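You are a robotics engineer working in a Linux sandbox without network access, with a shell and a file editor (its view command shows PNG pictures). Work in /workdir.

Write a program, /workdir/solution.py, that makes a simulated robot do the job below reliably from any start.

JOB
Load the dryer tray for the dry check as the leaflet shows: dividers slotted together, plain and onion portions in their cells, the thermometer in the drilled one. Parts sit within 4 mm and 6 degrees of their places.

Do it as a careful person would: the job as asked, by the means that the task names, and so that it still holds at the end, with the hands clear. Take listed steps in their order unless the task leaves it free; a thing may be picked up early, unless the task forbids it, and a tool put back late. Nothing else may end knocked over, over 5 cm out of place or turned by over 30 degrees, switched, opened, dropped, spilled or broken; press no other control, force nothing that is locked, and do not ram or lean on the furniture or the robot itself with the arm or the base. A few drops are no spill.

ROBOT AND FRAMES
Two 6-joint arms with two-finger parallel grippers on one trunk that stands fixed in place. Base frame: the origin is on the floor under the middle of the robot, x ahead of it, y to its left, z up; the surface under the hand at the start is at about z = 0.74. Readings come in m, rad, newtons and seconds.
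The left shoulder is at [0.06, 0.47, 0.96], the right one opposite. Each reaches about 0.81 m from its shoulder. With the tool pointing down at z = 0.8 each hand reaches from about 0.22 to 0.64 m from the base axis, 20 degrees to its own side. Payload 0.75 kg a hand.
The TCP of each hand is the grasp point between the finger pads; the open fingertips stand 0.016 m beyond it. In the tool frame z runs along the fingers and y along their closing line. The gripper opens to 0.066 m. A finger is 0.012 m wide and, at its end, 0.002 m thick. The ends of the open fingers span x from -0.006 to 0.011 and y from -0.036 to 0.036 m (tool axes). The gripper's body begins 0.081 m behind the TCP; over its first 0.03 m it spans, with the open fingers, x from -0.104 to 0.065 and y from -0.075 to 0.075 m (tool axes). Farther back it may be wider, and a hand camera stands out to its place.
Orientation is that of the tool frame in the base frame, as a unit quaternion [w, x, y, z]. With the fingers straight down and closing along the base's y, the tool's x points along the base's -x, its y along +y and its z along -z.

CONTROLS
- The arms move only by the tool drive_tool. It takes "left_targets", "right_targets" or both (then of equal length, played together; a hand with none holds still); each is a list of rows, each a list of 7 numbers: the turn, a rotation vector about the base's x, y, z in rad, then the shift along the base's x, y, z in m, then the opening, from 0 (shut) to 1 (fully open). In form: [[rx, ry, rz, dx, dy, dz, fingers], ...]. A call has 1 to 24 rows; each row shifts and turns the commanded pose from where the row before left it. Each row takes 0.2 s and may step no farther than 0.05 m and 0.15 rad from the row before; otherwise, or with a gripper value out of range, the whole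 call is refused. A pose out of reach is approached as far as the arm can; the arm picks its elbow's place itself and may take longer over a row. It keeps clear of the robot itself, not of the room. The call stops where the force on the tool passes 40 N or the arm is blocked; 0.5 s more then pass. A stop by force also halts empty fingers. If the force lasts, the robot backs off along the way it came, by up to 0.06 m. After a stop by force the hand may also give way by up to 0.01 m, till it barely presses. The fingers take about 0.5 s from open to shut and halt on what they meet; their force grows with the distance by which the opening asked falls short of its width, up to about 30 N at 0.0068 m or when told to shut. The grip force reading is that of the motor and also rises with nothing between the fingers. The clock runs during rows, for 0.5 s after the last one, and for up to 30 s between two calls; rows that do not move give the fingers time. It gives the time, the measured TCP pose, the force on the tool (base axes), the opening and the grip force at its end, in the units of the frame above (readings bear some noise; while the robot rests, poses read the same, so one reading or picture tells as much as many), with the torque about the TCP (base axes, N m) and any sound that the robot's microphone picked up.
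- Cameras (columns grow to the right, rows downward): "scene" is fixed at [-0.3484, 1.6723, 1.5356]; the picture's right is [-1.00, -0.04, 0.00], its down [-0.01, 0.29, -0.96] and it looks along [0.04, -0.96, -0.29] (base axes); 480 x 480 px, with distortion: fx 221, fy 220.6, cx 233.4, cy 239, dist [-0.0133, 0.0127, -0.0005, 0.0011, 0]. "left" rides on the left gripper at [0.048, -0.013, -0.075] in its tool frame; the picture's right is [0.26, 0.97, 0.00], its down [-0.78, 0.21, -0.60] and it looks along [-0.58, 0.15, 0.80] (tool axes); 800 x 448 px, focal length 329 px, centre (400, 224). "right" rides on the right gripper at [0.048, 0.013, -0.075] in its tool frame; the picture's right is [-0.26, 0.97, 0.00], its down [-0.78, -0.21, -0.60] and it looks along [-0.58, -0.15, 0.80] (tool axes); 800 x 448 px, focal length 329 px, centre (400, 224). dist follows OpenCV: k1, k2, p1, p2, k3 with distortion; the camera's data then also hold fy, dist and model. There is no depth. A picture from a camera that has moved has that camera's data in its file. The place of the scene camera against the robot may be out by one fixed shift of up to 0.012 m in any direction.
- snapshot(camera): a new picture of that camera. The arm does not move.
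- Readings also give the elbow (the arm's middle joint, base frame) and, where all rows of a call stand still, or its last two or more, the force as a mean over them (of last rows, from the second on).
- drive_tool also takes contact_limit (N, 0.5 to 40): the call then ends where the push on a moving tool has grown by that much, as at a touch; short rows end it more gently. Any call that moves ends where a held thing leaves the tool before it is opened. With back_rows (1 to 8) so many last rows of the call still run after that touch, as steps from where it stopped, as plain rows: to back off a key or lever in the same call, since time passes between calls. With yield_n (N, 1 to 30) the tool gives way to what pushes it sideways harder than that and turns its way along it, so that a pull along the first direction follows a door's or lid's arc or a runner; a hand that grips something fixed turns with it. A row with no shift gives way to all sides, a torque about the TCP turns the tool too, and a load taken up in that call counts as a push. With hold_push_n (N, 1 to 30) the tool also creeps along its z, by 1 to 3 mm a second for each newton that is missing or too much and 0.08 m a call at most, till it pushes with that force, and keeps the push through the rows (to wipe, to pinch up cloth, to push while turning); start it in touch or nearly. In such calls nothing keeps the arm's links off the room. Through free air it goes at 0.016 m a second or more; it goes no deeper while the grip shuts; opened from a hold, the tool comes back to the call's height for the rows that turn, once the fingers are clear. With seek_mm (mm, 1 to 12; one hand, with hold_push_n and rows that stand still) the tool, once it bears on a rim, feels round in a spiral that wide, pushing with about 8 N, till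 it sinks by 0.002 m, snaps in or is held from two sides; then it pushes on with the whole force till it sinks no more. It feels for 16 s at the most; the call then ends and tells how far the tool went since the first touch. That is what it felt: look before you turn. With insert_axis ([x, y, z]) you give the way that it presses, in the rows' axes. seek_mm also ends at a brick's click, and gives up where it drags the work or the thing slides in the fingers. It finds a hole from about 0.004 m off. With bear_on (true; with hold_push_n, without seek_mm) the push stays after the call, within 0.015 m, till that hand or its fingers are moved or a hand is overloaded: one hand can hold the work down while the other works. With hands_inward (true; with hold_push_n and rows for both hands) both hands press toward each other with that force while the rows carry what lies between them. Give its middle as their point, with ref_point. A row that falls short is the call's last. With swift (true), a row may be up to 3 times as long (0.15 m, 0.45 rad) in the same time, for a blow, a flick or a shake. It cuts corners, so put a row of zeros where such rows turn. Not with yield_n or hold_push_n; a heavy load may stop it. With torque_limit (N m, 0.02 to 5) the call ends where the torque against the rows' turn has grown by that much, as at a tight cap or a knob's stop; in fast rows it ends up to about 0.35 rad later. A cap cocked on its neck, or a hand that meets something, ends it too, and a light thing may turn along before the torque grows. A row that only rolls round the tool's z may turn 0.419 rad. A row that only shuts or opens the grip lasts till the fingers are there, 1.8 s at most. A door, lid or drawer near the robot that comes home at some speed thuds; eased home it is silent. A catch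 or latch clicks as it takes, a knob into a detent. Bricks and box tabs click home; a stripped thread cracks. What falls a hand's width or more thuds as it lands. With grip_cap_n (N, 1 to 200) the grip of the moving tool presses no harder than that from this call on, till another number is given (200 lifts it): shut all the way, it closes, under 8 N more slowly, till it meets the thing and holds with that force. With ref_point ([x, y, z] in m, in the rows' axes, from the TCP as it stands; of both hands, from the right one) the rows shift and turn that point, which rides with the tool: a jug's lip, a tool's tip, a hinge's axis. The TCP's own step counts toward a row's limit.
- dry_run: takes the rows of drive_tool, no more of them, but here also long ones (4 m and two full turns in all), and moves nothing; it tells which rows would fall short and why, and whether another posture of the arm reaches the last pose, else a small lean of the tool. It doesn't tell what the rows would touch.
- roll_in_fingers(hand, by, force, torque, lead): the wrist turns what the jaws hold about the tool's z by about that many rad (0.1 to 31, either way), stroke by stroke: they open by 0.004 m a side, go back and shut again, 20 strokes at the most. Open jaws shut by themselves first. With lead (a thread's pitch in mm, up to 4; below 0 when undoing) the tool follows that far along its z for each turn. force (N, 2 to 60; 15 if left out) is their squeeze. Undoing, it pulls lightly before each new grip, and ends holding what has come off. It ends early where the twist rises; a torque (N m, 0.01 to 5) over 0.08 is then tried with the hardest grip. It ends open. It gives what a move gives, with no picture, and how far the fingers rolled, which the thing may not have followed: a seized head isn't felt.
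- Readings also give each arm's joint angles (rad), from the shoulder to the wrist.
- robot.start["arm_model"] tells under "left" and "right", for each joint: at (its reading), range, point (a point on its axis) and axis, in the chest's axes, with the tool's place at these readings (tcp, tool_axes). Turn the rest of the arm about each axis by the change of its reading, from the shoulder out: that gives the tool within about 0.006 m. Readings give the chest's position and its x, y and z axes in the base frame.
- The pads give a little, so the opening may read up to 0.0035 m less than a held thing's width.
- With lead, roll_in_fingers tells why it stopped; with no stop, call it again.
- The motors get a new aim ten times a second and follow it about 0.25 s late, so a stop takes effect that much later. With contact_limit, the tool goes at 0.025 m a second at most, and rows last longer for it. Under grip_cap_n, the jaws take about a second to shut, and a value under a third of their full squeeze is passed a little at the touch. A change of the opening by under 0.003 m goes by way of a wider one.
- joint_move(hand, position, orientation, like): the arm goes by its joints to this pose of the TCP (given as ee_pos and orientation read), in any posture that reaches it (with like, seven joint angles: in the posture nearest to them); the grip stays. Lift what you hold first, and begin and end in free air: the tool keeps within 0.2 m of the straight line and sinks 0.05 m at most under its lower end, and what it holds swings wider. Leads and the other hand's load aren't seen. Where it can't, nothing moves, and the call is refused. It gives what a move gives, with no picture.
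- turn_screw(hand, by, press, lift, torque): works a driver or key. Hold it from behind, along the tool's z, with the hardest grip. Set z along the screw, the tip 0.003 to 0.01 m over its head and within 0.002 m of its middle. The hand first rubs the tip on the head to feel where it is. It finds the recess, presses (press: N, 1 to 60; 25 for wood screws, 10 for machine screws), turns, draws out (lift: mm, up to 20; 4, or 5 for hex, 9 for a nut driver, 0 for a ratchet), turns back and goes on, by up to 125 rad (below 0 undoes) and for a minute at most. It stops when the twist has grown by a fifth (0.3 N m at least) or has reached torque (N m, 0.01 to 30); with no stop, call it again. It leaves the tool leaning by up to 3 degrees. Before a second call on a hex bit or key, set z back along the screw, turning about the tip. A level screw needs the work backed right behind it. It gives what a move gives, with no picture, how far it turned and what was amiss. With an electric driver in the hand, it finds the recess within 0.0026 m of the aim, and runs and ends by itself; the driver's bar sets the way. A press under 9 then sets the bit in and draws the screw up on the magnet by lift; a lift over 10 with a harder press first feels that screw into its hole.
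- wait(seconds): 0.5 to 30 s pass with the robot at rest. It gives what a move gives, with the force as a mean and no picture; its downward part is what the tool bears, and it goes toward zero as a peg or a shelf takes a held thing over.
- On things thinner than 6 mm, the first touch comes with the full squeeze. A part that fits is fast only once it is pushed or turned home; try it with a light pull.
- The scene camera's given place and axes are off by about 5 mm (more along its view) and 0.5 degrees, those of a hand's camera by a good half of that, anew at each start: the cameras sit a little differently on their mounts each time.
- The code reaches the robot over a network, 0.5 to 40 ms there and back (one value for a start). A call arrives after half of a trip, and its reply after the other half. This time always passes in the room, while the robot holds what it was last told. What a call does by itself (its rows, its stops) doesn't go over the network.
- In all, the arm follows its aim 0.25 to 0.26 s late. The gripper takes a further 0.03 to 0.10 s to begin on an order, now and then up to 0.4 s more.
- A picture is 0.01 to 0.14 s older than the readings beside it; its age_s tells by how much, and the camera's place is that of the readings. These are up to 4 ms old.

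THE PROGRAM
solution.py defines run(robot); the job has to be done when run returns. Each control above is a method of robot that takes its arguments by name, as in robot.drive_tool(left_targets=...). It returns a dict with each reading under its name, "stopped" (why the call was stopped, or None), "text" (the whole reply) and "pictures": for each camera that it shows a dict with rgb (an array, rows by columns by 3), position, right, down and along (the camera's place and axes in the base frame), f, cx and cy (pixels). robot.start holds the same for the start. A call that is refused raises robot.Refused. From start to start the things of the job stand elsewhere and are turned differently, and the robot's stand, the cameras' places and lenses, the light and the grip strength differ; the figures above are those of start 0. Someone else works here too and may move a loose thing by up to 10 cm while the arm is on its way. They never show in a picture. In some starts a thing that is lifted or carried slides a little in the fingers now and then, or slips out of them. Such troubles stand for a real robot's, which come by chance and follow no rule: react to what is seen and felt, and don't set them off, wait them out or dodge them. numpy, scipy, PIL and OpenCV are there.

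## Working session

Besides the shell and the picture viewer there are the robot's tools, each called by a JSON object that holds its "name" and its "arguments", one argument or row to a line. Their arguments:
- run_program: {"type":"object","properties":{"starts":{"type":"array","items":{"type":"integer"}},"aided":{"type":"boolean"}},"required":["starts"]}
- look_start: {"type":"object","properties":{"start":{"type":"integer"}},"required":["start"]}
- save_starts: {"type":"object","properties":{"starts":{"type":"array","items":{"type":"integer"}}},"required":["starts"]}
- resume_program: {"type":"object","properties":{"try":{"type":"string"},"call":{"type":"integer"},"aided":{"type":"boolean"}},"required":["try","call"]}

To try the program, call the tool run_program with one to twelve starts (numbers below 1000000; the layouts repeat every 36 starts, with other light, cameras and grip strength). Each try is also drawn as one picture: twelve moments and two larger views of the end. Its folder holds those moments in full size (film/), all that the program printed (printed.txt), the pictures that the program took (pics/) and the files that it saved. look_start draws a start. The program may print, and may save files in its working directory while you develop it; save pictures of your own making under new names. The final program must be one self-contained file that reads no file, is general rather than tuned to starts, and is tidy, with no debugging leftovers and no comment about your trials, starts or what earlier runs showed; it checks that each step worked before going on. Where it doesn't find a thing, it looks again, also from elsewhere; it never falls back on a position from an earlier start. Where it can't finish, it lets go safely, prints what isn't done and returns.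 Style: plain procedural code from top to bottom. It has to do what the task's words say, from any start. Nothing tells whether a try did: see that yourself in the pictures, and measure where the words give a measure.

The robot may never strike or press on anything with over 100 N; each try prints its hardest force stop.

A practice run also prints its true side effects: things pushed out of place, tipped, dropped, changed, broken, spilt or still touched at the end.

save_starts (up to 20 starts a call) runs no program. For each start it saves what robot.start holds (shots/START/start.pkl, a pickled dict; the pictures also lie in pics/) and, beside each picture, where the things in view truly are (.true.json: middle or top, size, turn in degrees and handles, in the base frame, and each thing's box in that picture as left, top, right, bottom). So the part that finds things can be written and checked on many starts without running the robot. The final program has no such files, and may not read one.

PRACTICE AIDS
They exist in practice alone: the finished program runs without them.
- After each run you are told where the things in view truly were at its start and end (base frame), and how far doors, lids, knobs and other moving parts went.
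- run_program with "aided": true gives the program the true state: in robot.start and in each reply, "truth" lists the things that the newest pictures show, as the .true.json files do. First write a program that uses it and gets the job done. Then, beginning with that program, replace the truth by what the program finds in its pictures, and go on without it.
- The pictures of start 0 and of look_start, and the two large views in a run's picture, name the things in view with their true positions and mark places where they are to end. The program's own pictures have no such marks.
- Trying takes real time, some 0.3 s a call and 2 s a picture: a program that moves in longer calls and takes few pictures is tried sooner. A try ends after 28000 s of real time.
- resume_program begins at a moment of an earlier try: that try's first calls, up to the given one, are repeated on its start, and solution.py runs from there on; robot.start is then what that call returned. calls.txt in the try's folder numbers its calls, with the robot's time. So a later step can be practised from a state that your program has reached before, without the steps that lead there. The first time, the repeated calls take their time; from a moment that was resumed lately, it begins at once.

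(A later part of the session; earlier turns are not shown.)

```bash
cd /workdir && cat src/c_things.py src/d_see.py
```

```text
# ------------------------------------------------------------------ the things

TABLE_TOP, BOARD_TOP, TRAY_FLOOR = 0.740, 0.748, 0.751
PITCH, NOTCH = 0.0984, 0.005
NOTCHES = PITCH * np.array([-1.5, -0.5, 0.5, 1.5])


def block(length, width, height, x=0.0, z=0.0, y=0.0):
    """A box as its lowest and highest corner."""
    half = np.array([length, width, height]) / 2
    return np.array([[x, y, z] - half, [x, y, z] + half])


def divider_blocks(length, foot, notches, notched_side):
    """A strip with a foot at each end and notches of half its height."""
    inner = length / 2 - 0.003
    cuts = [-inner] + [x + side * NOTCH / 2 for x in notches for side in (-1, 1)] + [inner]
    return ([block(2 * inner, 0.003, 0.008, z=-0.004 * notched_side)]
            + [block(b - a, 0.003, 0.008, (a + b) / 2, 0.004 * notched_side) for a, b in zip(cuts[::2], cuts[1::2])]
            + [block(0.003, foot, 0.016, end * (inner + 0.0015)) for end in (-1, 1)])


def kind(size, blocks, colour, ground=None, rounding=0.0, rough=0.0002, spacing=0.008, solids=None):
    """A kind of thing: the rounded blocks that make its outline, its colour, the colour behind its edges,
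    their roughness, and the solids that it fills."""
    return SimpleNamespace(size=np.array(size), blocks=blocks, colour=colour, ground=ground, rounding=rounding,
                           rough=rough, spacing=spacing, solids=np.array(blocks if solids is None else solids))


TRAY_SOLIDS = ([block(0.5, 0.19, 0.003, z=-0.009)] + [block(0.52, 0.006, 0.02, y=y) for y in (-0.0985, 0.0985)]
               + [block(0.006, 0.2, 0.02, x=x) for x in (-0.2565, 0.2565)])
KINDS = {
    "board": kind((0.9, 0.375, 0.008), [block(0.9, 0.375, 0.008)], "green", "grey", rough=0.0005),
    "tray": kind((0.52, 0.204, 0.021), [block(0.5168, 0.2006, 0.0001, z=0.0089)], "grey", "green", 0.0012, 0.0005,
                 solids=TRAY_SOLIDS),
    "long": kind((0.498, 0.04, 0.016), divider_blocks(0.498, 0.04, NOTCHES, 1), "blue", spacing=0.0035),
    "cross": kind((0.183, 0.016, 0.016), divider_blocks(0.183, 0.016, [0.0], -1), "blue", spacing=0.0025),
    "portion": kind((0.09, 0.058, 0.022), [block(0.0803, 0.0484, 0.015, z=0.0005)], "brown", None, 0.0038,
                    0.0008, 0.003, [block(0.088, 0.056, 0.022)]),
    "thermometer": kind((0.03, 0.03, 0.073), [], "steel", solids=[block(0.027, 0.027, 0.009),
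                                                                  block(0.003, 0.003, 0.032, z=-0.0205)]),
    "stand": kind((0.044, 0.044, 0.026), [], "dark", solids=[block(0.04, 0.04, 0.006, z=-0.01), block(0.019, 0.019, 0.026)]),
    "fingers": kind((0, 0, 0), [], "dark", rough=0.00005),
}
FINGER_EDGES = np.array([[[0.00884, -0.00069, 0.016], [0.01634, 0.01418, -0.02]],
                         [[0.00233, -0.00215, 0.016], [-0.01402, 0.00236, -0.03]]])
FINGER_HULLS = [[(0.0068, 0, 0.017), (0.0068, 0.002, 0.017), (-0.005, 0, 0.017), (0.021, 0.021, -0.038),
                 (0.018, 0, -0.038), (-0.02, 0.001, -0.06), (-0.02, 0.026, -0.06)],
                [(x, y, z) for x, z in ((0.015, -0.035), (0.027, -0.047), (0.03, -0.06), (0, -0.07))
                 for y in (0.001, 0.023)]]
CORNERS = np.array(list(itertools.product((-0.5, 0.5), repeat=3)))


def new_thing(name, pose, hand=None):
    """A thing's pose is in the base frame or, while a hand holds it, in that hand's tool frame."""
    return SimpleNamespace(name=name, sort=name, kind=KINDS[name], pose=pose, hand=hand, in_tray=False,
                           shown=0, seen=0.0, ends_seen=0.0, sighting=0.0, handled=0, inspected=True, tolerance=0.003)


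def the(w, sort):
    return next((thing for thing in w.things if thing.sort == sort), None)


def surroundings(w):
    """The bin and the leaflet that stand behind the board, as boxes with their poses."""
    board = flat(*w.board.pose[:2, 3], TABLE_TOP, yaw_of(w.board.pose) % np.pi - np.pi / 2)
    return [(board, block(0.3, 0.37, 0.16, x=0.38, y=0.07)), (board, block(0.24, 0.43, 0.16, x=0.38, y=0.07)),
            (board, block(0.24, 0.36, 0.28, x=0.38, y=0.07)),
            (board @ shift(0.205, -0.38) @ about(1, np.pi / 6), block(0.2, 0.47, 0.4, x=0.1, z=0.12))]


def move_to(w, thing, pose):
    """Note a thing's new pose; the tray takes its contents along."""
    if thing.name == "tray":
        for other in w.things:
            if other.in_tray:
                other.pose = pose @ inverse(thing.pose) @ other.pose
    thing.pose = pose


def where(w, thing):
    return thing.pose if thing.hand is None else tool_pose(w.arms[thing.hand]) @ thing.pose


def over_tray(w, x, y):
    return (np.abs(place_of(inverse(w.tray.pose), (x, y, 0))[:2]) < w.tray.kind.size[:2] / 2).all()


def resting(w, name, x, y, yaw):
    """The pose of a thing that lies in the tray, on the board, on the table or aslant across the board's edge."""
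    size, board = KINDS[name].size, w.board.pose
    if over_tray(w, x, y):
        return flat(x, y, TRAY_FLOOR + size[2] / 2, yaw)
    beyond = np.abs(place_of(inverse(board), (x, y, 0))[:2]) - w.board.kind.size[:2] / 2
    axis = int(beyond.argmax())
    outward = board[:3, axis] * np.sign(board[:2, axis] @ ((x, y) - board[:2, 3]))
    extent = np.abs(outward @ about(2, yaw)[:3, :2]) @ size[:2] / 2
    if beyond[axis] <= 0:
        return flat(x, y, BOARD_TOP + size[2] / 2, yaw)
    if beyond[axis] >= extent:
        return flat(x, y, TABLE_TOP + size[2] / 2, yaw)
    slope = (BOARD_TOP - TABLE_TOP) / (beyond[axis] + extent)
    return nudged(flat(x, y, TABLE_TOP + slope * extent + size[2] / 2, yaw),
                  np.r_[0, 0, 0, np.cross(UP, outward) * min(slope, 0.25)])


# ------------------------------------------------------------------ pictures

def ramp(value, zero, one):
    return np.clip((value - zero) / (one - zero), 0, 1)


def white_balance(pictures):
    """Gains that give the green board its known colour."""
    pixels = np.vstack([rgb[::4, ::4].reshape(-1, 3) for rgb in pictures]) + 4.0
    tints = np.log(pixels[:, [0, 2]] / pixels[:, [1]])
    centre = np.array([-0.38, -0.16])
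    for radius in (0.2, 0.15, 0.1, 0.1):
        board = (np.linalg.norm(tints - centre, axis=1) < radius) & (pixels[:, 1] > 50)
        centre = np.median(tints[board], axis=0)
    red, blue = np.exp([-0.36, -0.12] - centre)
    return np.float32([red, 1, blue]) * np.float32(104 / np.median(pixels[board, 1]))


def colour_maps(rgb, gains):
    """How surely each pixel has each of the colours that matter here, from 0 to 255."""
    smooth = (cv2.GaussianBlur(np.float32(rgb), (0, 0), 0.7) + 4) * gains
    red, blue = np.log(smooth[..., 0] / smooth[..., 1]), np.log(smooth[..., 2] / smooth[..., 1])
    bright, plain = smooth.max(axis=2), ramp(np.hypot(red, blue), 0.22, 0.12)
    maps = {"blue": ramp(blue, 0.14, 0.32) * ramp(red, -0.05, -0.25),
            "green": ramp(red, -0.1, -0.24) * ramp(blue, 0.04, -0.04) * ramp(red, -0.85, -0.65) * ramp(bright, 18, 28),
            "brown": ramp(red, 0.0, 0.1) * ramp(red - blue, 0.22, 0.38),
            "grey": plain * ramp(bright, 55, 75),
            "dark": ramp(bright, 68, 52)}
    return {name: np.uint8(255 * value) for name, value in maps.items()}


def pixels_of(arm, camera, points):
    """Where points of the base frame lie in the picture, and their depths."""
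    local = place_of(inverse(camera), points)
    return arm.centre + arm.focal * local[:, :2] / np.maximum(local[:, 2:], 1e-3), local[:, 2]


def sample(image, pixels):
    grid = np.float32(pixels.reshape(len(pixels), -1, 2))
    values = cv2.remap(image, grid, None, cv2.INTER_LINEAR)
    return np.float32(values).reshape(pixels.shape[:-1] + image.shape[2:])


SURVEYING = np.array([0.0005] * 3 + [0.0018] * 3)
WORKING = np.array([0.0005, 0.0005, 0.0012, 0.004, 0.004, 0.002])
WATCHING = np.array([0.0025] * 3 + [0.007] * 3)


def look(w, hand, doubt=WORKING):
    """Take a picture with a hand's camera, and note how the arms stood and how doubtful its pose is."""
    rgb = np.ascontiguousarray(w.robot.snapshot(camera=hand)["pictures"][hand]["rgb"])
    return SimpleNamespace(arm=w.arms[hand], rgb=rgb, colours=None, doubt=doubt, slack=np.zeros(6),
                           stances=[(arm, arm.q, arm.width) for arm in w.arms.values()], width=w.arms[hand].width)


def colours_of(view):
    if view.colours is None:
        view.colours = colour_maps(view.rgb, view.arm.gains)
    return view.colours


def joints_in(view, arm):
    return next(q for other, q, _ in view.stances if other is arm)


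def tool_in(view, arm):
    return nudged(tool_pose(arm, joints_in(view, arm)), view.slack * (arm is view.arm))


def camera_in(view):
    return tool_in(view, view.arm) @ view.arm.mount


def pose_in(w, view, thing):
    return thing.pose if thing.hand is None else tool_in(view, w.arms[thing.hand]) @ thing.pose


def clear_of_fingers(view):
    """A mask of the pixels that the fingers of both hands leave free."""
    mask, camera = np.full(view.rgb.shape[:2], 255, np.uint8), camera_in(view)
    for (arm, _, width), hull, side in itertools.product(view.stances, FINGER_HULLS, (-1, 1)):
        points = place_of(tool_in(view, arm), (np.array(hull) + (0, width / 2, 0)) * (1, side, 1))
        pixels, depths = pixels_of(view.arm, camera, points)
        if arm is view.arm or depths.min() > 0.02:
            cv2.fillConvexPoly(mask, cv2.convexHull(np.int32(np.clip(pixels, -3000, 3000))), 0)
    return cv2.erode(mask, np.ones((9, 9), np.uint8), borderType=cv2.BORDER_CONSTANT, borderValue=0)


# ------------------------------------------------------------------ fitting outlines to pictures

def block_outline(corners, eye, spacing):
    """Points on a box's outline as seen from the eye, each with its outward and its lengthwise direction."""
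    rows, facing = [np.zeros((0, 9))], np.array([eye < corners[0], eye > corners[1]])
    for along, a, b in itertools.product(range(3), (0, 1), (0, 1)):
        i, j = (along + 1) % 3, (along + 2) % 3
        if facing[a, i] != facing[b, j]:
            count = max(1, int((corners[1, along] - corners[0, along]) / spacing))
            edge = np.zeros((count, 9))
            edge[:, along] = np.linspace(*corners[:, along], 2 * count + 1)[1::2]
            edge[:, [i, j, 3 + i, 3 + j, 6 + along]] = corners[a, i], corners[b, j], 2 * a - 1, 2 * b - 1, 1
            rows.append(edge)
    return np.vstack(rows)


def finger_outline(width):
    rows = []
    for side, (edge, front) in itertools.product((-1, 1), zip(FINGER_EDGES, (1, -1))):
        tip, root = (edge + (0, width / 2, 0)) * (1, side, 1)
        rows += [np.r_[tip + part * (root - tip), front, 0, 0, unit(root - tip)] for part in np.linspace(0.2, 1, 25)]
    return np.array(rows)


def hidden_by(thing, pose, eye, points, alike):
    """Which sight lines meet the thing before the points or, if it is coloured alike, anywhere."""
    start = place_of(inverse(pose), eye)
    rays = place_of(inverse(pose), points) - start
    cuts = (thing.kind.solids[:, :, None] - start) / np.where(np.abs(rays) < 1e-9, 1e-9, rays)
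    enter, leave = cuts.min(axis=1).max(axis=2), cuts.max(axis=1).min(axis=2)
    return ((enter < leave) & (leave > 0) & ((enter < 1) | alike)).any(axis=0)


def find_edges(view, inside, outside, pixels, normals, reach):
    """Search across the expected outline for the change of colour. Returns its offsets and how clear it is."""
    steps = np.arange(-reach - 4, reach + 5)
    across = pixels[:, None] + steps[:, None] * normals[:, None]
    within, without = sample(inside, across), sample(outside, across)
    at = np.arange(4, len(steps) - 4)
    clarity = np.minimum((within[:, at - 1] + within[:, at - 2]) / 2,
                         (without[:, at + 2] + without[:, at + 3] + without[:, at + 4]) / 3) / 255
    clarity *= 1 - 0.4 * (steps[at] / reach) ** 2
    offsets = np.float64(steps[at][clarity.argmax(axis=1)])
    for _ in range(2):
        profile = sample(view.rgb, pixels[:, None] + (offsets[:, None] + np.linspace(-2.5, 2.5, 11))[..., None]
                         * normals[:, None])
        ground = profile[:, -2:].mean(axis=1, keepdims=True)
        contrast = profile[:, :2].mean(axis=1, keepdims=True) - ground
        share = ((profile - ground) * contrast).sum(axis=2) / ((contrast**2).sum(axis=2) + 1e-6)
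        offsets += (np.clip(share, 0, 1).sum(axis=1) - 5.5) / 2
    return offsets, clarity.max(axis=1)


def measure(w, view, thing, free_pixels, doubt):
    """Compare a thing's expected outline with a picture, searching as far as `doubt` metres from it."""
    arm, camera, pose, shape = view.arm, camera_in(view), pose_in(w, view, thing), thing.kind
    eye = camera[:3, 3]
    if thing.name == "fingers":
        outline = finger_outline(view.width)
    else:
        outline = np.vstack([block_outline(b, place_of(inverse(pose), eye), shape.spacing) for b in shape.blocks])
    points, ends = place_of(pose, outline[:, :3]), np.abs(outline[:, 0]) > shape.size[0] / 2 - 0.006
    planes = unit(np.cross(points - eye, outline[:, 6:] @ pose[:3, :3].T))
    planes *= np.sign((planes * (outline[:, 3:6] @ pose[:3, :3].T)).sum(axis=1))[:, None]
    points += shape.rounding * planes
    pixels, depths = pixels_of(arm, camera, points)
    keep = (depths > 0.03) & (depths < 0.6) & (np.abs(pixels - arm.centre) < arm.centre - 5).all(axis=1)
    if thing.name != "fingers" and keep.any():
        keep[keep] = sample(free_pixels, pixels[keep]) > 250
        apart = np.unique(np.round(np.c_[pixels / 4, planes]), axis=0, return_index=True)[1]
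        keep &= np.isin(np.arange(len(keep)), apart)
        beside = points + planes * 3 * depths[:, None] / arm.focal
        for other in w.things:
            if keep.any() and other.name != "board" and not (other is thing and thing.name == "portion"):
                keep[keep] = ~hidden_by(other, pose_in(w, view, other), eye, beside[keep],
                                        other.kind.colour == shape.colour != "grey")
    if keep.sum() < 3:
        return None
    points, pixels, depths, planes = points[keep], pixels[keep], depths[keep], planes[keep]
    slant = planes @ camera[:3, :2]
    scale = depths * np.linalg.norm(slant, axis=1) / arm.focal
    colours = colours_of(view)
    outside = colours[shape.ground] if shape.ground else 255 - colours[shape.colour]
    reach = int(np.clip(doubt / np.median(scale), 3, 45))
    offsets, clarity = find_edges(view, colours[shape.colour], outside, pixels, unit(slant), reach)
    return SimpleNamespace(view=view, thing=thing, clear=clarity > 0.4, gaps=offsets * scale,
                           slopes=np.c_[planes, np.cross(points, planes)], ends=ends[keep],
                           noise=np.hypot(np.hypot(0.4 * scale, shape.rough), (reach - 3) * scale / 5),
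                           pixels=pixels, normals=unit(slant), scale=scale)  # dev


def twists(pose, axes=None):
    """Shifts and turns about a pose's origin, along the given axes, as twists about the base's origin."""
    axes = np.eye(3) if axes is None else axes
    return np.block([[axes, np.cross(pose[:3, 3], axes.T).T], [np.zeros((3, 3)), axes]])


def arm_twists(view, arm):
    """How the tool moves with the arm's joint offsets and with its base."""
    _, axes, points = chain(arm.side, arm.base, joints_in(view, arm) + arm.offsets)
    return np.hstack([np.c_[np.cross(points, axes), axes].T, twists(arm.base)])


ARM_DOUBT = np.r_[0.02, 0.02, 0.02, 0.05, 0.02, 0.03, [0.003] * 3, [0.012] * 3, [0.0025] * 3, [0.003] * 3]


def gap_slopes(w, found, columns, size):
    """How a measured outline moves against its camera with each unknown."""
    view, thing, result = found.view, found.thing, np.zeros((6, size))
    for hand, sign in ((view.arm.name, -1), (thing.hand, 1)):
        if hand == view.arm.name:
            result[:, columns[id(view)]] += sign * twists(tool_in(view, view.arm))
        if hand in columns:
            result[:, columns[hand][:12]] += sign * arm_twists(view, w.arms[hand])
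    if view.arm.name in columns:
        result[:, columns[view.arm.name][12:]] -= twists(camera_in(view), tool_in(view, view.arm)[:3, :3])
    if thing.in_tray and id(w.tray) in columns:
        result[:, columns[id(w.tray)]] += twists(w.tray.pose)
    if id(thing) in columns:
        axes = None if thing.hand is None else tool_in(view, w.arms[thing.hand])[:3, :3]
        result[:, columns[id(thing)]] += twists(pose_in(w, view, thing), axes)
    return result


def fit(w, views, loose, fixed=(), doubts=(0.008, 0.005, 0.003, 0.001, 0.001), calibrate=False, unseen=None):
    """Move the loose things, given as (thing, doubt of its pose), till their outlines match the pictures.

    Each picture's camera pose gives a little, held by the fixed things; with `calibrate`, so do the arms'
    offsets, bases and camera mounts. Each thing's `shown` becomes the number of its outline's points in view,
    `seen` the share of them that match, and `ends_seen` the share that is found at its ends.
    """
    things = [thing for thing, _ in loose if thing is not unseen] + [thing for thing in fixed if thing.name != "thermometer"]
    arms = list(w.arms.values()) if calibrate else []
    priors = ([(id(thing), doubt) for thing, doubt in loose] + [(arm.name, ARM_DOUBT) for arm in arms]
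              + [(id(view), view.doubt) for view in views])
    ends = np.cumsum([len(doubt) for _, doubt in priors])
    columns = {key: np.arange(end - len(doubt), end) for (key, doubt), end in zip(priors, ends)}
    stiffness = 1 / np.concatenate([doubt for _, doubt in priors]) ** 2
    strain = np.concatenate([np.zeros(6 * len(loose))]
                            + [np.r_[arm.offsets, step_between(arm.given_base, arm.base),
                                     step_between(arm.given_mount, arm.mount)] for arm in arms]
                            + [view.slack for view in views])
    for doubt in doubts:
        masks = [clear_of_fingers(view) for view in views]
        measured = [measure(w, view, thing, mask, doubt) for view, mask in zip(views, masks) for thing in things
                    if thing.name != "fingers" or thing.hand == view.arm.name]
        measured = [found for found in measured if found is not None]
        slopes = [gap_slopes(w, found, columns, ends[-1]) for found in measured]
        change = np.zeros(ends[-1])
        for _ in range(4):
            information, pull = np.diag(stiffness), -stiffness * strain
            for found, slope in zip(measured, slopes):
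                misses = (found.gaps - found.slopes @ (slope @ change)) / found.noise
                weights = found.clear / (1 + (misses / 2) ** 2) ** 2 / found.noise**2 / max(3, found.clear.sum() / 12)
                information += slope.T @ ((found.slopes.T * weights) @ found.slopes) @ slope
                pull += slope.T @ (found.slopes.T @ (weights * found.gaps))
            change = np.linalg.solve(information, pull)
        strain += change
        for thing, _ in loose:
            move_to(w, thing, nudged(thing.pose, change[columns[id(thing)]]))
        for arm in arms:
            offsets, base, mount = change[columns[arm.name]].reshape(3, 6)
            arm.offsets, arm.base, arm.mount = arm.offsets + offsets, nudged(arm.base, base), nudged(arm.mount, mount)
        for view in views:
            view.slack = view.slack + change[columns[id(view)]]
    for thing in things:
        own = [(found.clear, np.abs(found.gaps) < 2.5 * found.noise, found.ends)
               for found in measured if found.thing is thing]
        clear, near, ends = np.hstack([np.zeros((3, 0), bool), *own])
        thing.shown, thing.seen = len(clear), (clear & near).sum() / (5 + len(clear))
        thing.ends_seen = (2 + (clear & ends).sum()) / (3 + ends.sum())
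    w.measured = measured  # dev
```

```bash
cd /workdir && cat src/e_find.py src/ef_thermo.py
```

```text
# ------------------------------------------------------------------ finding things

COUNTS = {"long": 1, "cross": 4, "portion": 10}
CELL = 0.002
WORK_AREA = np.array([[0.2, -0.72], [0.9, 0.72]])
LYING = np.array([0.02, 0.02, 1e-4, 1e-4, 1e-4, 0.2])
ASLANT = np.array([0.02, 0.02, 0.002, 0.05, 0.05, 0.2])


def plan_view(views, maps, masks, height):
    """Maps made from the pictures, laid on a level plane and blended; rows run along y. Unseen cells are NaN."""
    xs, ys = np.meshgrid(*[np.arange(low, high, CELL) for low, high in WORK_AREA.T])
    points = np.c_[xs.ravel(), ys.ravel(), np.full(xs.size, height)]
    total, weights = np.zeros(xs.shape), np.zeros(xs.shape)
    for view, values, mask in zip(views, maps, masks):
        camera = camera_in(view)
        pixels, depths = pixels_of(view.arm, camera, points)
        pixels = np.where(depths[:, None] > 0.03, pixels, -9).reshape(*xs.shape, 2)
        ranges = np.linalg.norm(points - camera[:3, 3], axis=1).reshape(xs.shape)
        weight = (sample(mask, pixels) > 250) * (camera[2, 3] - height) ** 2 / ranges**3
        total += weight * sample(values, pixels) / 255
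        weights += weight
    return np.float32(np.where(weights > 0.15, total / np.maximum(weights, 1e-9), np.nan))


def colour_plan(views, colour, height):
    return plan_view(views, [colours_of(view)[colour] for view in views], map(clear_of_fingers, views), height)


def best_rectangle(plan, size, rim, yaws):
    """The rectangle that is fullest of the colour while its rim is emptiest: score, x, y and yaw."""
    side, best = int(np.hypot(*plan.shape)), (-1.0, 0.0, 0.0, 0.0)
    inner = np.maximum(np.round(np.array(size) / CELL / 2).astype(int) * 2 - 1, 1)
    outer = inner + 2 * round(rim / CELL)
    filled, middle = np.nan_to_num(plan, nan=0.3), np.array(plan.shape[::-1]) / 2
    for yaw in yaws:
        axes = about(2, yaw)[:2, :2]
        warp = np.c_[axes, middle - axes @ (side / 2, side / 2)]
        turned = cv2.warpAffine(filled, warp, (side, side), flags=cv2.INTER_LINEAR | cv2.WARP_INVERSE_MAP)
        core, whole = (cv2.boxFilter(turned, -1, tuple(map(int, box)), normalize=False) for box in (inner, outer))
        _, score, _, spot = cv2.minMaxLoc(core / float(inner.prod()) - (whole - core) / float(outer.prod() - inner.prod()))
        if score > best[0]:
            best = (score, *(WORK_AREA[0] + CELL * (warp @ (*spot, 1))), yaw)
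    return best


def outline_cells(pose, size):
    return np.int32((place_of(pose, CORNERS[[0, 2, 6, 4]] * size)[:, :2] - WORK_AREA[0]) / CELL + 0.5)


def area_of(plan, pose, size):
    return cv2.fillConvexPoly(np.zeros_like(plan), outline_cells(pose, size), 1)


def find_all(w, views, name, count):
    """Find up to `count` things of a kind that are not yet known."""
    shape = KINDS[name]
    plan = colour_plan(views, shape.colour, BOARD_TOP + shape.size[2] - 0.004)
    for pose, (low, high) in surroundings(w)[:1]:
        cv2.fillConvexPoly(plan, outline_cells(pose @ shift(*(low + high) / 2), high - low), 0)
    size = shape.size[:2] if name == "portion" else (shape.size[0], 0.005)
    yaws = np.radians(np.arange(0, 180, {"long": 1, "cross": 2, "portion": 5}[name]))
    found, known = [], [thing for thing in w.things if thing.kind.colour == shape.colour and thing.hand is None]
    while len(found) < count:
        for thing in known + found:
            cv2.fillConvexPoly(plan, outline_cells(thing.pose, thing.kind.size + 0.008), 0)
        score, x, y, yaw = best_rectangle(plan, size, 0.014, yaws)
        if score < 0.35:
            break
        reach = 12 if shape.colour == "blue" else 0
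        poses = [flat(x, y, 0, yaw) @ shift(CELL * along) for along in range(-reach, reach + 1)]
        pose = max(poses, key=lambda pose: np.nansum(plan * area_of(plan, pose, shape.size + 0.002)))
        found.append(new_thing(name, resting(w, name, *pose[:2, 3], yaw)))
    return found


def find_board(views):
    green = cv2.morphologyEx(np.uint8(colour_plan(views, "green", BOARD_TOP) > 0.5), cv2.MORPH_OPEN, np.ones((7, 7)))
    _, labels, stats, _ = cv2.connectedComponentsWithStats(green)
    large = np.flatnonzero(stats[:, cv2.CC_STAT_AREA] > 0.01 / CELL**2)
    cells = np.argwhere(np.isin(labels, large[large > 0]))
    if not len(cells):
        raise Trouble("the board is not in view")
    middle, (length, width), angle = cv2.minAreaRect(np.float32(cells[:, ::-1]))
    yaw = np.radians(angle + 90 * (width > length))
    return new_thing("board", flat(*(WORK_AREA[0] + CELL * np.array(middle)), BOARD_TOP - 0.004, yaw))


def find_tray(w, views):
    plan = sum(colour_plan(views, colour, BOARD_TOP + 0.015) for colour in ("grey", "brown"))
    plan *= area_of(plan, w.board.pose, w.board.kind.size)
    score, x, y, yaw = best_rectangle(plan, KINDS["tray"].size[:2], 0.02, np.radians(np.arange(60, 121, 2)))
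    if score < 0.4:
        raise Trouble("the tray is not in view")
    return new_thing("tray", flat(x, y, BOARD_TOP + 0.0105, yaw - np.pi))


def find_stand(w, views):
    plan = colour_plan(views, "dark", BOARD_TOP + 0.008)
    plan *= area_of(plan, w.board.pose, w.board.kind.size)
    for thing in w.things[1:]:
        cv2.fillConvexPoly(plan, outline_cells(thing.pose, thing.kind.size + 0.008), 0)
    score, x, y, _ = best_rectangle(plan, (0.04, 0.04), 0.01, [0.0])
    return [new_thing("stand", shift(x, y, BOARD_TOP + 0.013))] if score > 0.3 else []


def calibrate(w, views):
    """Find the board, the tray and the dividers, and calibrate both arms against them."""
    for arm in w.arms.values():
        arm.offsets, arm.base, arm.mount = np.zeros(6), arm.given_base, arm.given_mount
        arm.gains = white_balance([view.rgb for view in views if view.arm is arm])
    w.things, fingers = [], [new_thing("fingers", np.eye(4), hand) for hand in HANDS]
    fit(w, views, [], fingers, (0.005, 0.003, 0.001), calibrate=True)
    w.board = find_board(views)
    w.things = [w.board]
    fit(w, views, [(w.board, LYING)], fingers, (0.04, 0.03, 0.02, 0.01, 0.005), calibrate=True)
    w.tray = find_tray(w, views)
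    w.things.append(w.tray)
    fit(w, views, [(thing, LYING) for thing in w.things], fingers, (0.015, 0.008, 0.004), calibrate=True)
    for name, count in COUNTS.items():
        w.things += find_all(w, views, name, count)
    for doubts in ((0.006, 0.004), (0.003, 0.002), (0.001,)):
        fit(w, views, [(thing, LYING) for thing in w.things], fingers, doubts, calibrate=True)
        for thing in w.things[2:]:
            thing.pose = resting(w, thing.name, *thing.pose[:2, 3], yaw_of(thing.pose))
    w.things[2:] = filter(borne_out, w.things[2:])
    w.things += find_stand(w, views)


# ------------------------------------------------------------------ finding the thermometer

DIAL_RADIUS, DIAL_HALF, STEM_RADIUS, STEM_END = 0.0144, 0.0045, 0.0013, 0.0365


def clear_of_known(w, view, others=()):
    """A mask of the pixels that show neither the fingers, nor a known thing, nor the board's edge, nor other boxes."""
    mask, camera, parts = clear_of_fingers(view), camera_in(view), np.linspace(0, 1, 9)
    rim = [block(0.9, 0.001, 0.008, y=y) for y in (-0.1875, 0.1875)] + [block(0.001, 0.375, 0.008, x=x)
                                                                        for x in (-0.45, 0.45)]
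    boxes = [*others, *((w.board.pose, edge) for edge in rim)]
    boxes += [(pose_in(w, view, thing), solid) for thing in w.things[1:] if thing.name != "thermometer"
              for solid in thing.kind.solids]
    for pose, (low, high) in boxes:
        points = low - 0.002 + np.array(list(itertools.product(parts, parts, (0, 1)))) * (high - low + 0.004)
        pixels, depths = pixels_of(view.arm, camera, place_of(pose, points))
        if (depths > 0.02).sum() > 2:
            cv2.fillConvexPoly(mask, cv2.convexHull(np.int32(pixels[depths > 0.02])), 0)
    return cv2.erode(mask, np.ones((3, 3), np.uint8))


def edge_field(view, blur):
    """Each pixel's edge as a vector: its length up to one for strength, its angle twice the edge's."""
    logs = cv2.GaussianBlur(np.log(np.float32(view.rgb) + 12), (0, 0), blur)
    x, y = cv2.Sobel(logs, -1, 1, 0) / 8, cv2.Sobel(logs, -1, 0, 1) / 8
    field = np.dstack([(x * x - y * y).sum(axis=2), (2 * x * y).sum(axis=2)])
    slope = np.sqrt(np.linalg.norm(field, axis=2, keepdims=True)) + 1e-6
    return field / (slope * (slope + np.float32(0.06 / blur)))


def thermometer_outline(eye, middles, axes):
    """For many poses: points on the dial's and the stem's edges, their directions, and which are visible."""
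    sight = eye - middles
    above = (sight * axes).sum(axis=1)[:, None]
    toward = unit(sight - above * axes + 1e-9)
    middles, axes, toward = middles[:, None], axes[:, None], toward[:, None]
    across = np.cross(axes, toward)
    angles = np.linspace(0, 2 * np.pi, 14, endpoint=False)[:, None]
    out, tangent = np.cos(angles) * toward + np.sin(angles) * across, np.cos(angles) * across - np.sin(angles) * toward
    depths = np.linspace(DIAL_HALF + 0.003, STEM_END - 0.003, 8)
    aside = np.linalg.norm(sight - above * axes[:, 0], axis=1)[:, None]
    shown = (above < 0) | ((depths - DIAL_HALF) * aside > DIAL_RADIUS * (above + depths))
    parts = []
    for side in (-1, 1):
        parts += [(middles + side * DIAL_HALF * axes + DIAL_RADIUS * out, tangent,
                   (side * above > DIAL_HALF) | (np.cos(angles.T) * aside > DIAL_RADIUS)),
                  (middles - depths[:, None] * axes + side * STEM_RADIUS * across, axes.repeat(8, axis=1), shown),
                  (middles + side * DIAL_RADIUS * across + [[-0.002], [0.002]] * axes, axes.repeat(2, axis=1),
                   (aside > np.abs(above) / 2).repeat(2, axis=1))]
    return [np.concatenate(part, axis=1) for part in zip(*parts)]


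def edge_match(view, field, middles, axes):
    """How well the picture's edges bear out each of many poses of the thermometer, and how much of it is in view."""
    camera = inverse(camera_in(view))
    points, directions, visible = thermometer_outline(np.zeros(3), place_of(camera, middles), axes @ camera[:3, :3].T)
    slopes = points[..., :2] / np.maximum(points[..., 2:], 0.01)
    x, y = np.moveaxis(unit(directions[..., :2] - slopes * directions[..., 2:] + 1e-9), -1, 0)
    edges = sample(field, view.arm.centre + view.arm.focal * slopes)
    match = edges[..., 0] * (y * y - x * x) - edges[..., 1] * 2 * x * y
    return (visible * match).mean(axis=1), (visible * edges.any(axis=2)).mean(axis=1)


def match_thermometer(views, masks, middles, axes, restrain):
    """Breed the best of many guesses at the dial's middle and axis; `restrain` mends them and gives their costs.

    Returns the best one's score, the share of its edges in view that match, and its pose.
    """
    chance = np.random.default_rng(0)
    for blur, spreads in ((1.8, (0.002, 0.0015)), (1.3, (0.0012, 0.0009, 0.0006)), (0.9, (0.0004, 0.0002, 0.0001))):
        fields = [edge_field(view, blur) * (mask[..., None] > 0) for view, mask in zip(views, masks)]
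        for spread in spreads:
            costs = restrain(middles, axes)
            scores, shown = np.mean([edge_match(*pair, middles, axes) for pair in zip(views, fields)], axis=0)
            best = np.argsort(costs - scores)[:10 + int(40000 * spread)]
            parents = chance.choice(best, 800)
            middles = np.r_[middles[best], middles[parents] + chance.normal(0, spread, (800, 3))]
            axes = np.r_[axes[best], unit(axes[parents] + chance.normal(0, 50 * spread, (800, 3)))]
    pose = flat(*middles[0], np.arctan2(axes[0, 1], axes[0, 0])) @ about(1, np.arccos(np.clip(axes[0, 2], -1, 1)))
    return scores[best[0]], scores[best[0]] / (shown[best[0]] + 0.05), pose


def match_again(w, views, thing, doubt):
    """Update the thermometer near where it is thought to be; the doubt is along its holder's axes."""
    holder = np.eye(4) if thing.hand is None else tool_pose(w.arms[thing.hand])
    expected, chance = holder @ thing.pose, np.random.default_rng(0)
    middle, axis, inward = expected[:3, 3], expected[:3, 2], holder[:3, :3]

    def restrain(middles, axes):
        steps = np.clip(np.c_[(middles - middle) @ inward, np.cross(axis, axes) @ inward] / doubt, -3, 3)
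        middles[:] = middle + (steps * doubt)[:, :3] @ inward.T
        axes[:] = unit(axis + np.cross((steps * doubt)[:, 3:] @ inward.T, axis))
        return 0.004 * (steps**2).sum(axis=1)

    guesses = chance.normal(0, 1.3 * doubt, (5000, 6))
    _, thing.seen, pose = match_thermometer(views, [clear_of_fingers(view) for view in views], middle + guesses[:, :3] @ inward.T,
                                            unit(axis + np.cross(guesses[:, 3:] @ inward.T, axis)), restrain)
    step = np.r_[pose[:3, 3] - middle, np.cross(axis, pose[:3, 2])]
    thing.pose, thing.ends_seen = inverse(holder) @ nudged(expected, step), 1.0
    w.measured = [SimpleNamespace(view=view, thermometer=True) for view in views]  # dev


def dial_height(tilt):
    """How high the dial's middle is over the surface that it rests on."""
    return DIAL_RADIUS * np.sin(tilt) + DIAL_HALF * np.abs(np.cos(tilt))


def match_lying(w, views, masks, spot, reach):
    """Match a thermometer that lies near a spot: flat on its face, on its side, or propped on an edge."""
    def rest(middles, axes, least, most):
        """Keep the tilts between two bounds, and the dials' lowest points near the surface under them."""
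        tilts = np.clip(np.arccos(axes[:, 2]), *np.radians([least, most]))
        axes[:] = np.c_[np.sin(tilts)[:, None] * unit(axes[:, :2]), np.cos(tilts)]
        beyond = (np.abs(place_of(inverse(w.board.pose), middles)[:, :2]) - w.board.kind.size[:2] / 2).max(axis=1)
        floor = np.clip(middles[:, 2] - dial_height(tilts), np.where(beyond < -DIAL_RADIUS, BOARD_TOP, TABLE_TOP) - 0.001,
                        np.where(beyond < DIAL_RADIUS, BOARD_TOP, TABLE_TOP) + 0.001 + heap)
        middles[:, 2] = floor + dial_height(tilts)
        return 0

    chance, results, heap = np.random.default_rng(0), [], 0.025 * over_tray(w, *spot[:2])
    for least, most, count, favour in ((179.9, 180, 1500, 1.1), (45, 110, 9000, 1.0), (110, 175, 4000, 0.9)):
        tilts, yaws = np.radians(chance.uniform(least, most, count)), chance.uniform(0, 2 * np.pi, count)
        middles = spot + chance.uniform((-reach, -reach, -0.016), (reach, reach, 0.009 + heap), (count, 3))
        axes = np.c_[np.sin(tilts) * np.cos(yaws), np.sin(tilts) * np.sin(yaws), np.cos(tilts)]
        score, share, pose = match_thermometer(views, masks, middles, axes, lambda m, a: rest(m, a, least, most))
        results.append((favour * score, share, pose))
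    w.results = results  # dev
    return max(results, key=lambda result: result[0])


def centre_on_hole(view, portion):
    """Shift a picture's camera so that the drilled portion's hole lies where it shows. Returns whether it shows."""
    grid = np.stack(np.meshgrid(*[np.arange(-0.018, 0.0181, 0.0005)] * 2, [0.011]), axis=-1)[:, :, 0]
    pixels = pixels_of(view.arm, camera_in(view), place_of(portion.pose, grid.reshape(-1, 3)))[0].reshape(73, 73, 2)
    red, free = sample(view.rgb, pixels)[..., 0], sample(clear_of_fingers(view), pixels) > 250
    if free.mean() < 0.5:
        return False
    dark = np.float32(ramp(red / np.median(red[free]), 0.5, 0.3)) * free
    spot = grid[cv2.minMaxLoc(cv2.GaussianBlur(dark, (0, 0), 7))[3][::-1]]
    near = np.linalg.norm(grid - spot, axis=2) < 0.008
    if (dark * near).sum() < 200 or free[near].mean() < 0.9:
        return False
    view.slack[:2] -= portion.pose[:2, :2] @ np.average(grid[near], axis=0, weights=dark[near])[:2]
    return True


def odd_spots(w, views, count):
    """The spots with the most edges that nothing known explains, or where something covers a loaded portion."""
    strengths = [255 * ramp(np.linalg.norm(edge_field(view, 1.2), axis=2), 0.15, 0.45) for view in views]
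    masks = [clear_of_known(w, view, surroundings(w)) for view in views]
    plan = np.nan_to_num(plan_view(views, strengths, masks, BOARD_TOP + 0.004))
    plan *= area_of(plan, shift(0.1) @ w.board.pose, np.array([1.17, 0.59, 0]))
    covered = np.nan_to_num(1 - colour_plan(views, "brown", TRAY_FLOOR + 0.024))
    for thing in w.things:
        if thing.name == "portion" and thing.in_tray:
            plan += covered * area_of(plan, thing.pose, thing.kind.size - 0.012)
    plan = cv2.GaussianBlur(plan, (0, 0), 0.009 / CELL)
    spots = []
    for _ in range(count):
        cell = cv2.minMaxLoc(plan)[3]
        cv2.circle(plan, cell, int(0.04 / CELL), 0, -1)
        spots.append(np.r_[WORK_AREA[0] + CELL * np.array(cell), BOARD_TOP + 0.008])
    return spots


def best_views(views, point, count):
    return sorted(views, key=lambda view: -sight_quality(view, point))[:count]


def sight_quality(view, point):
    """How well a picture shows a point: more for near and steep, zero if it is out of sight."""
    camera = camera_in(view)
    pixels, depths = pixels_of(view.arm, camera, point + 0.012 * CORNERS * (2, 2, 0))
    sight = camera[:3, 3] - point
    shown = (sample(clear_of_fingers(view), pixels) > 250) & (depths > 0.03)
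    return shown.mean() ** 2 * sight[2] / np.linalg.norm(sight) ** 3
```

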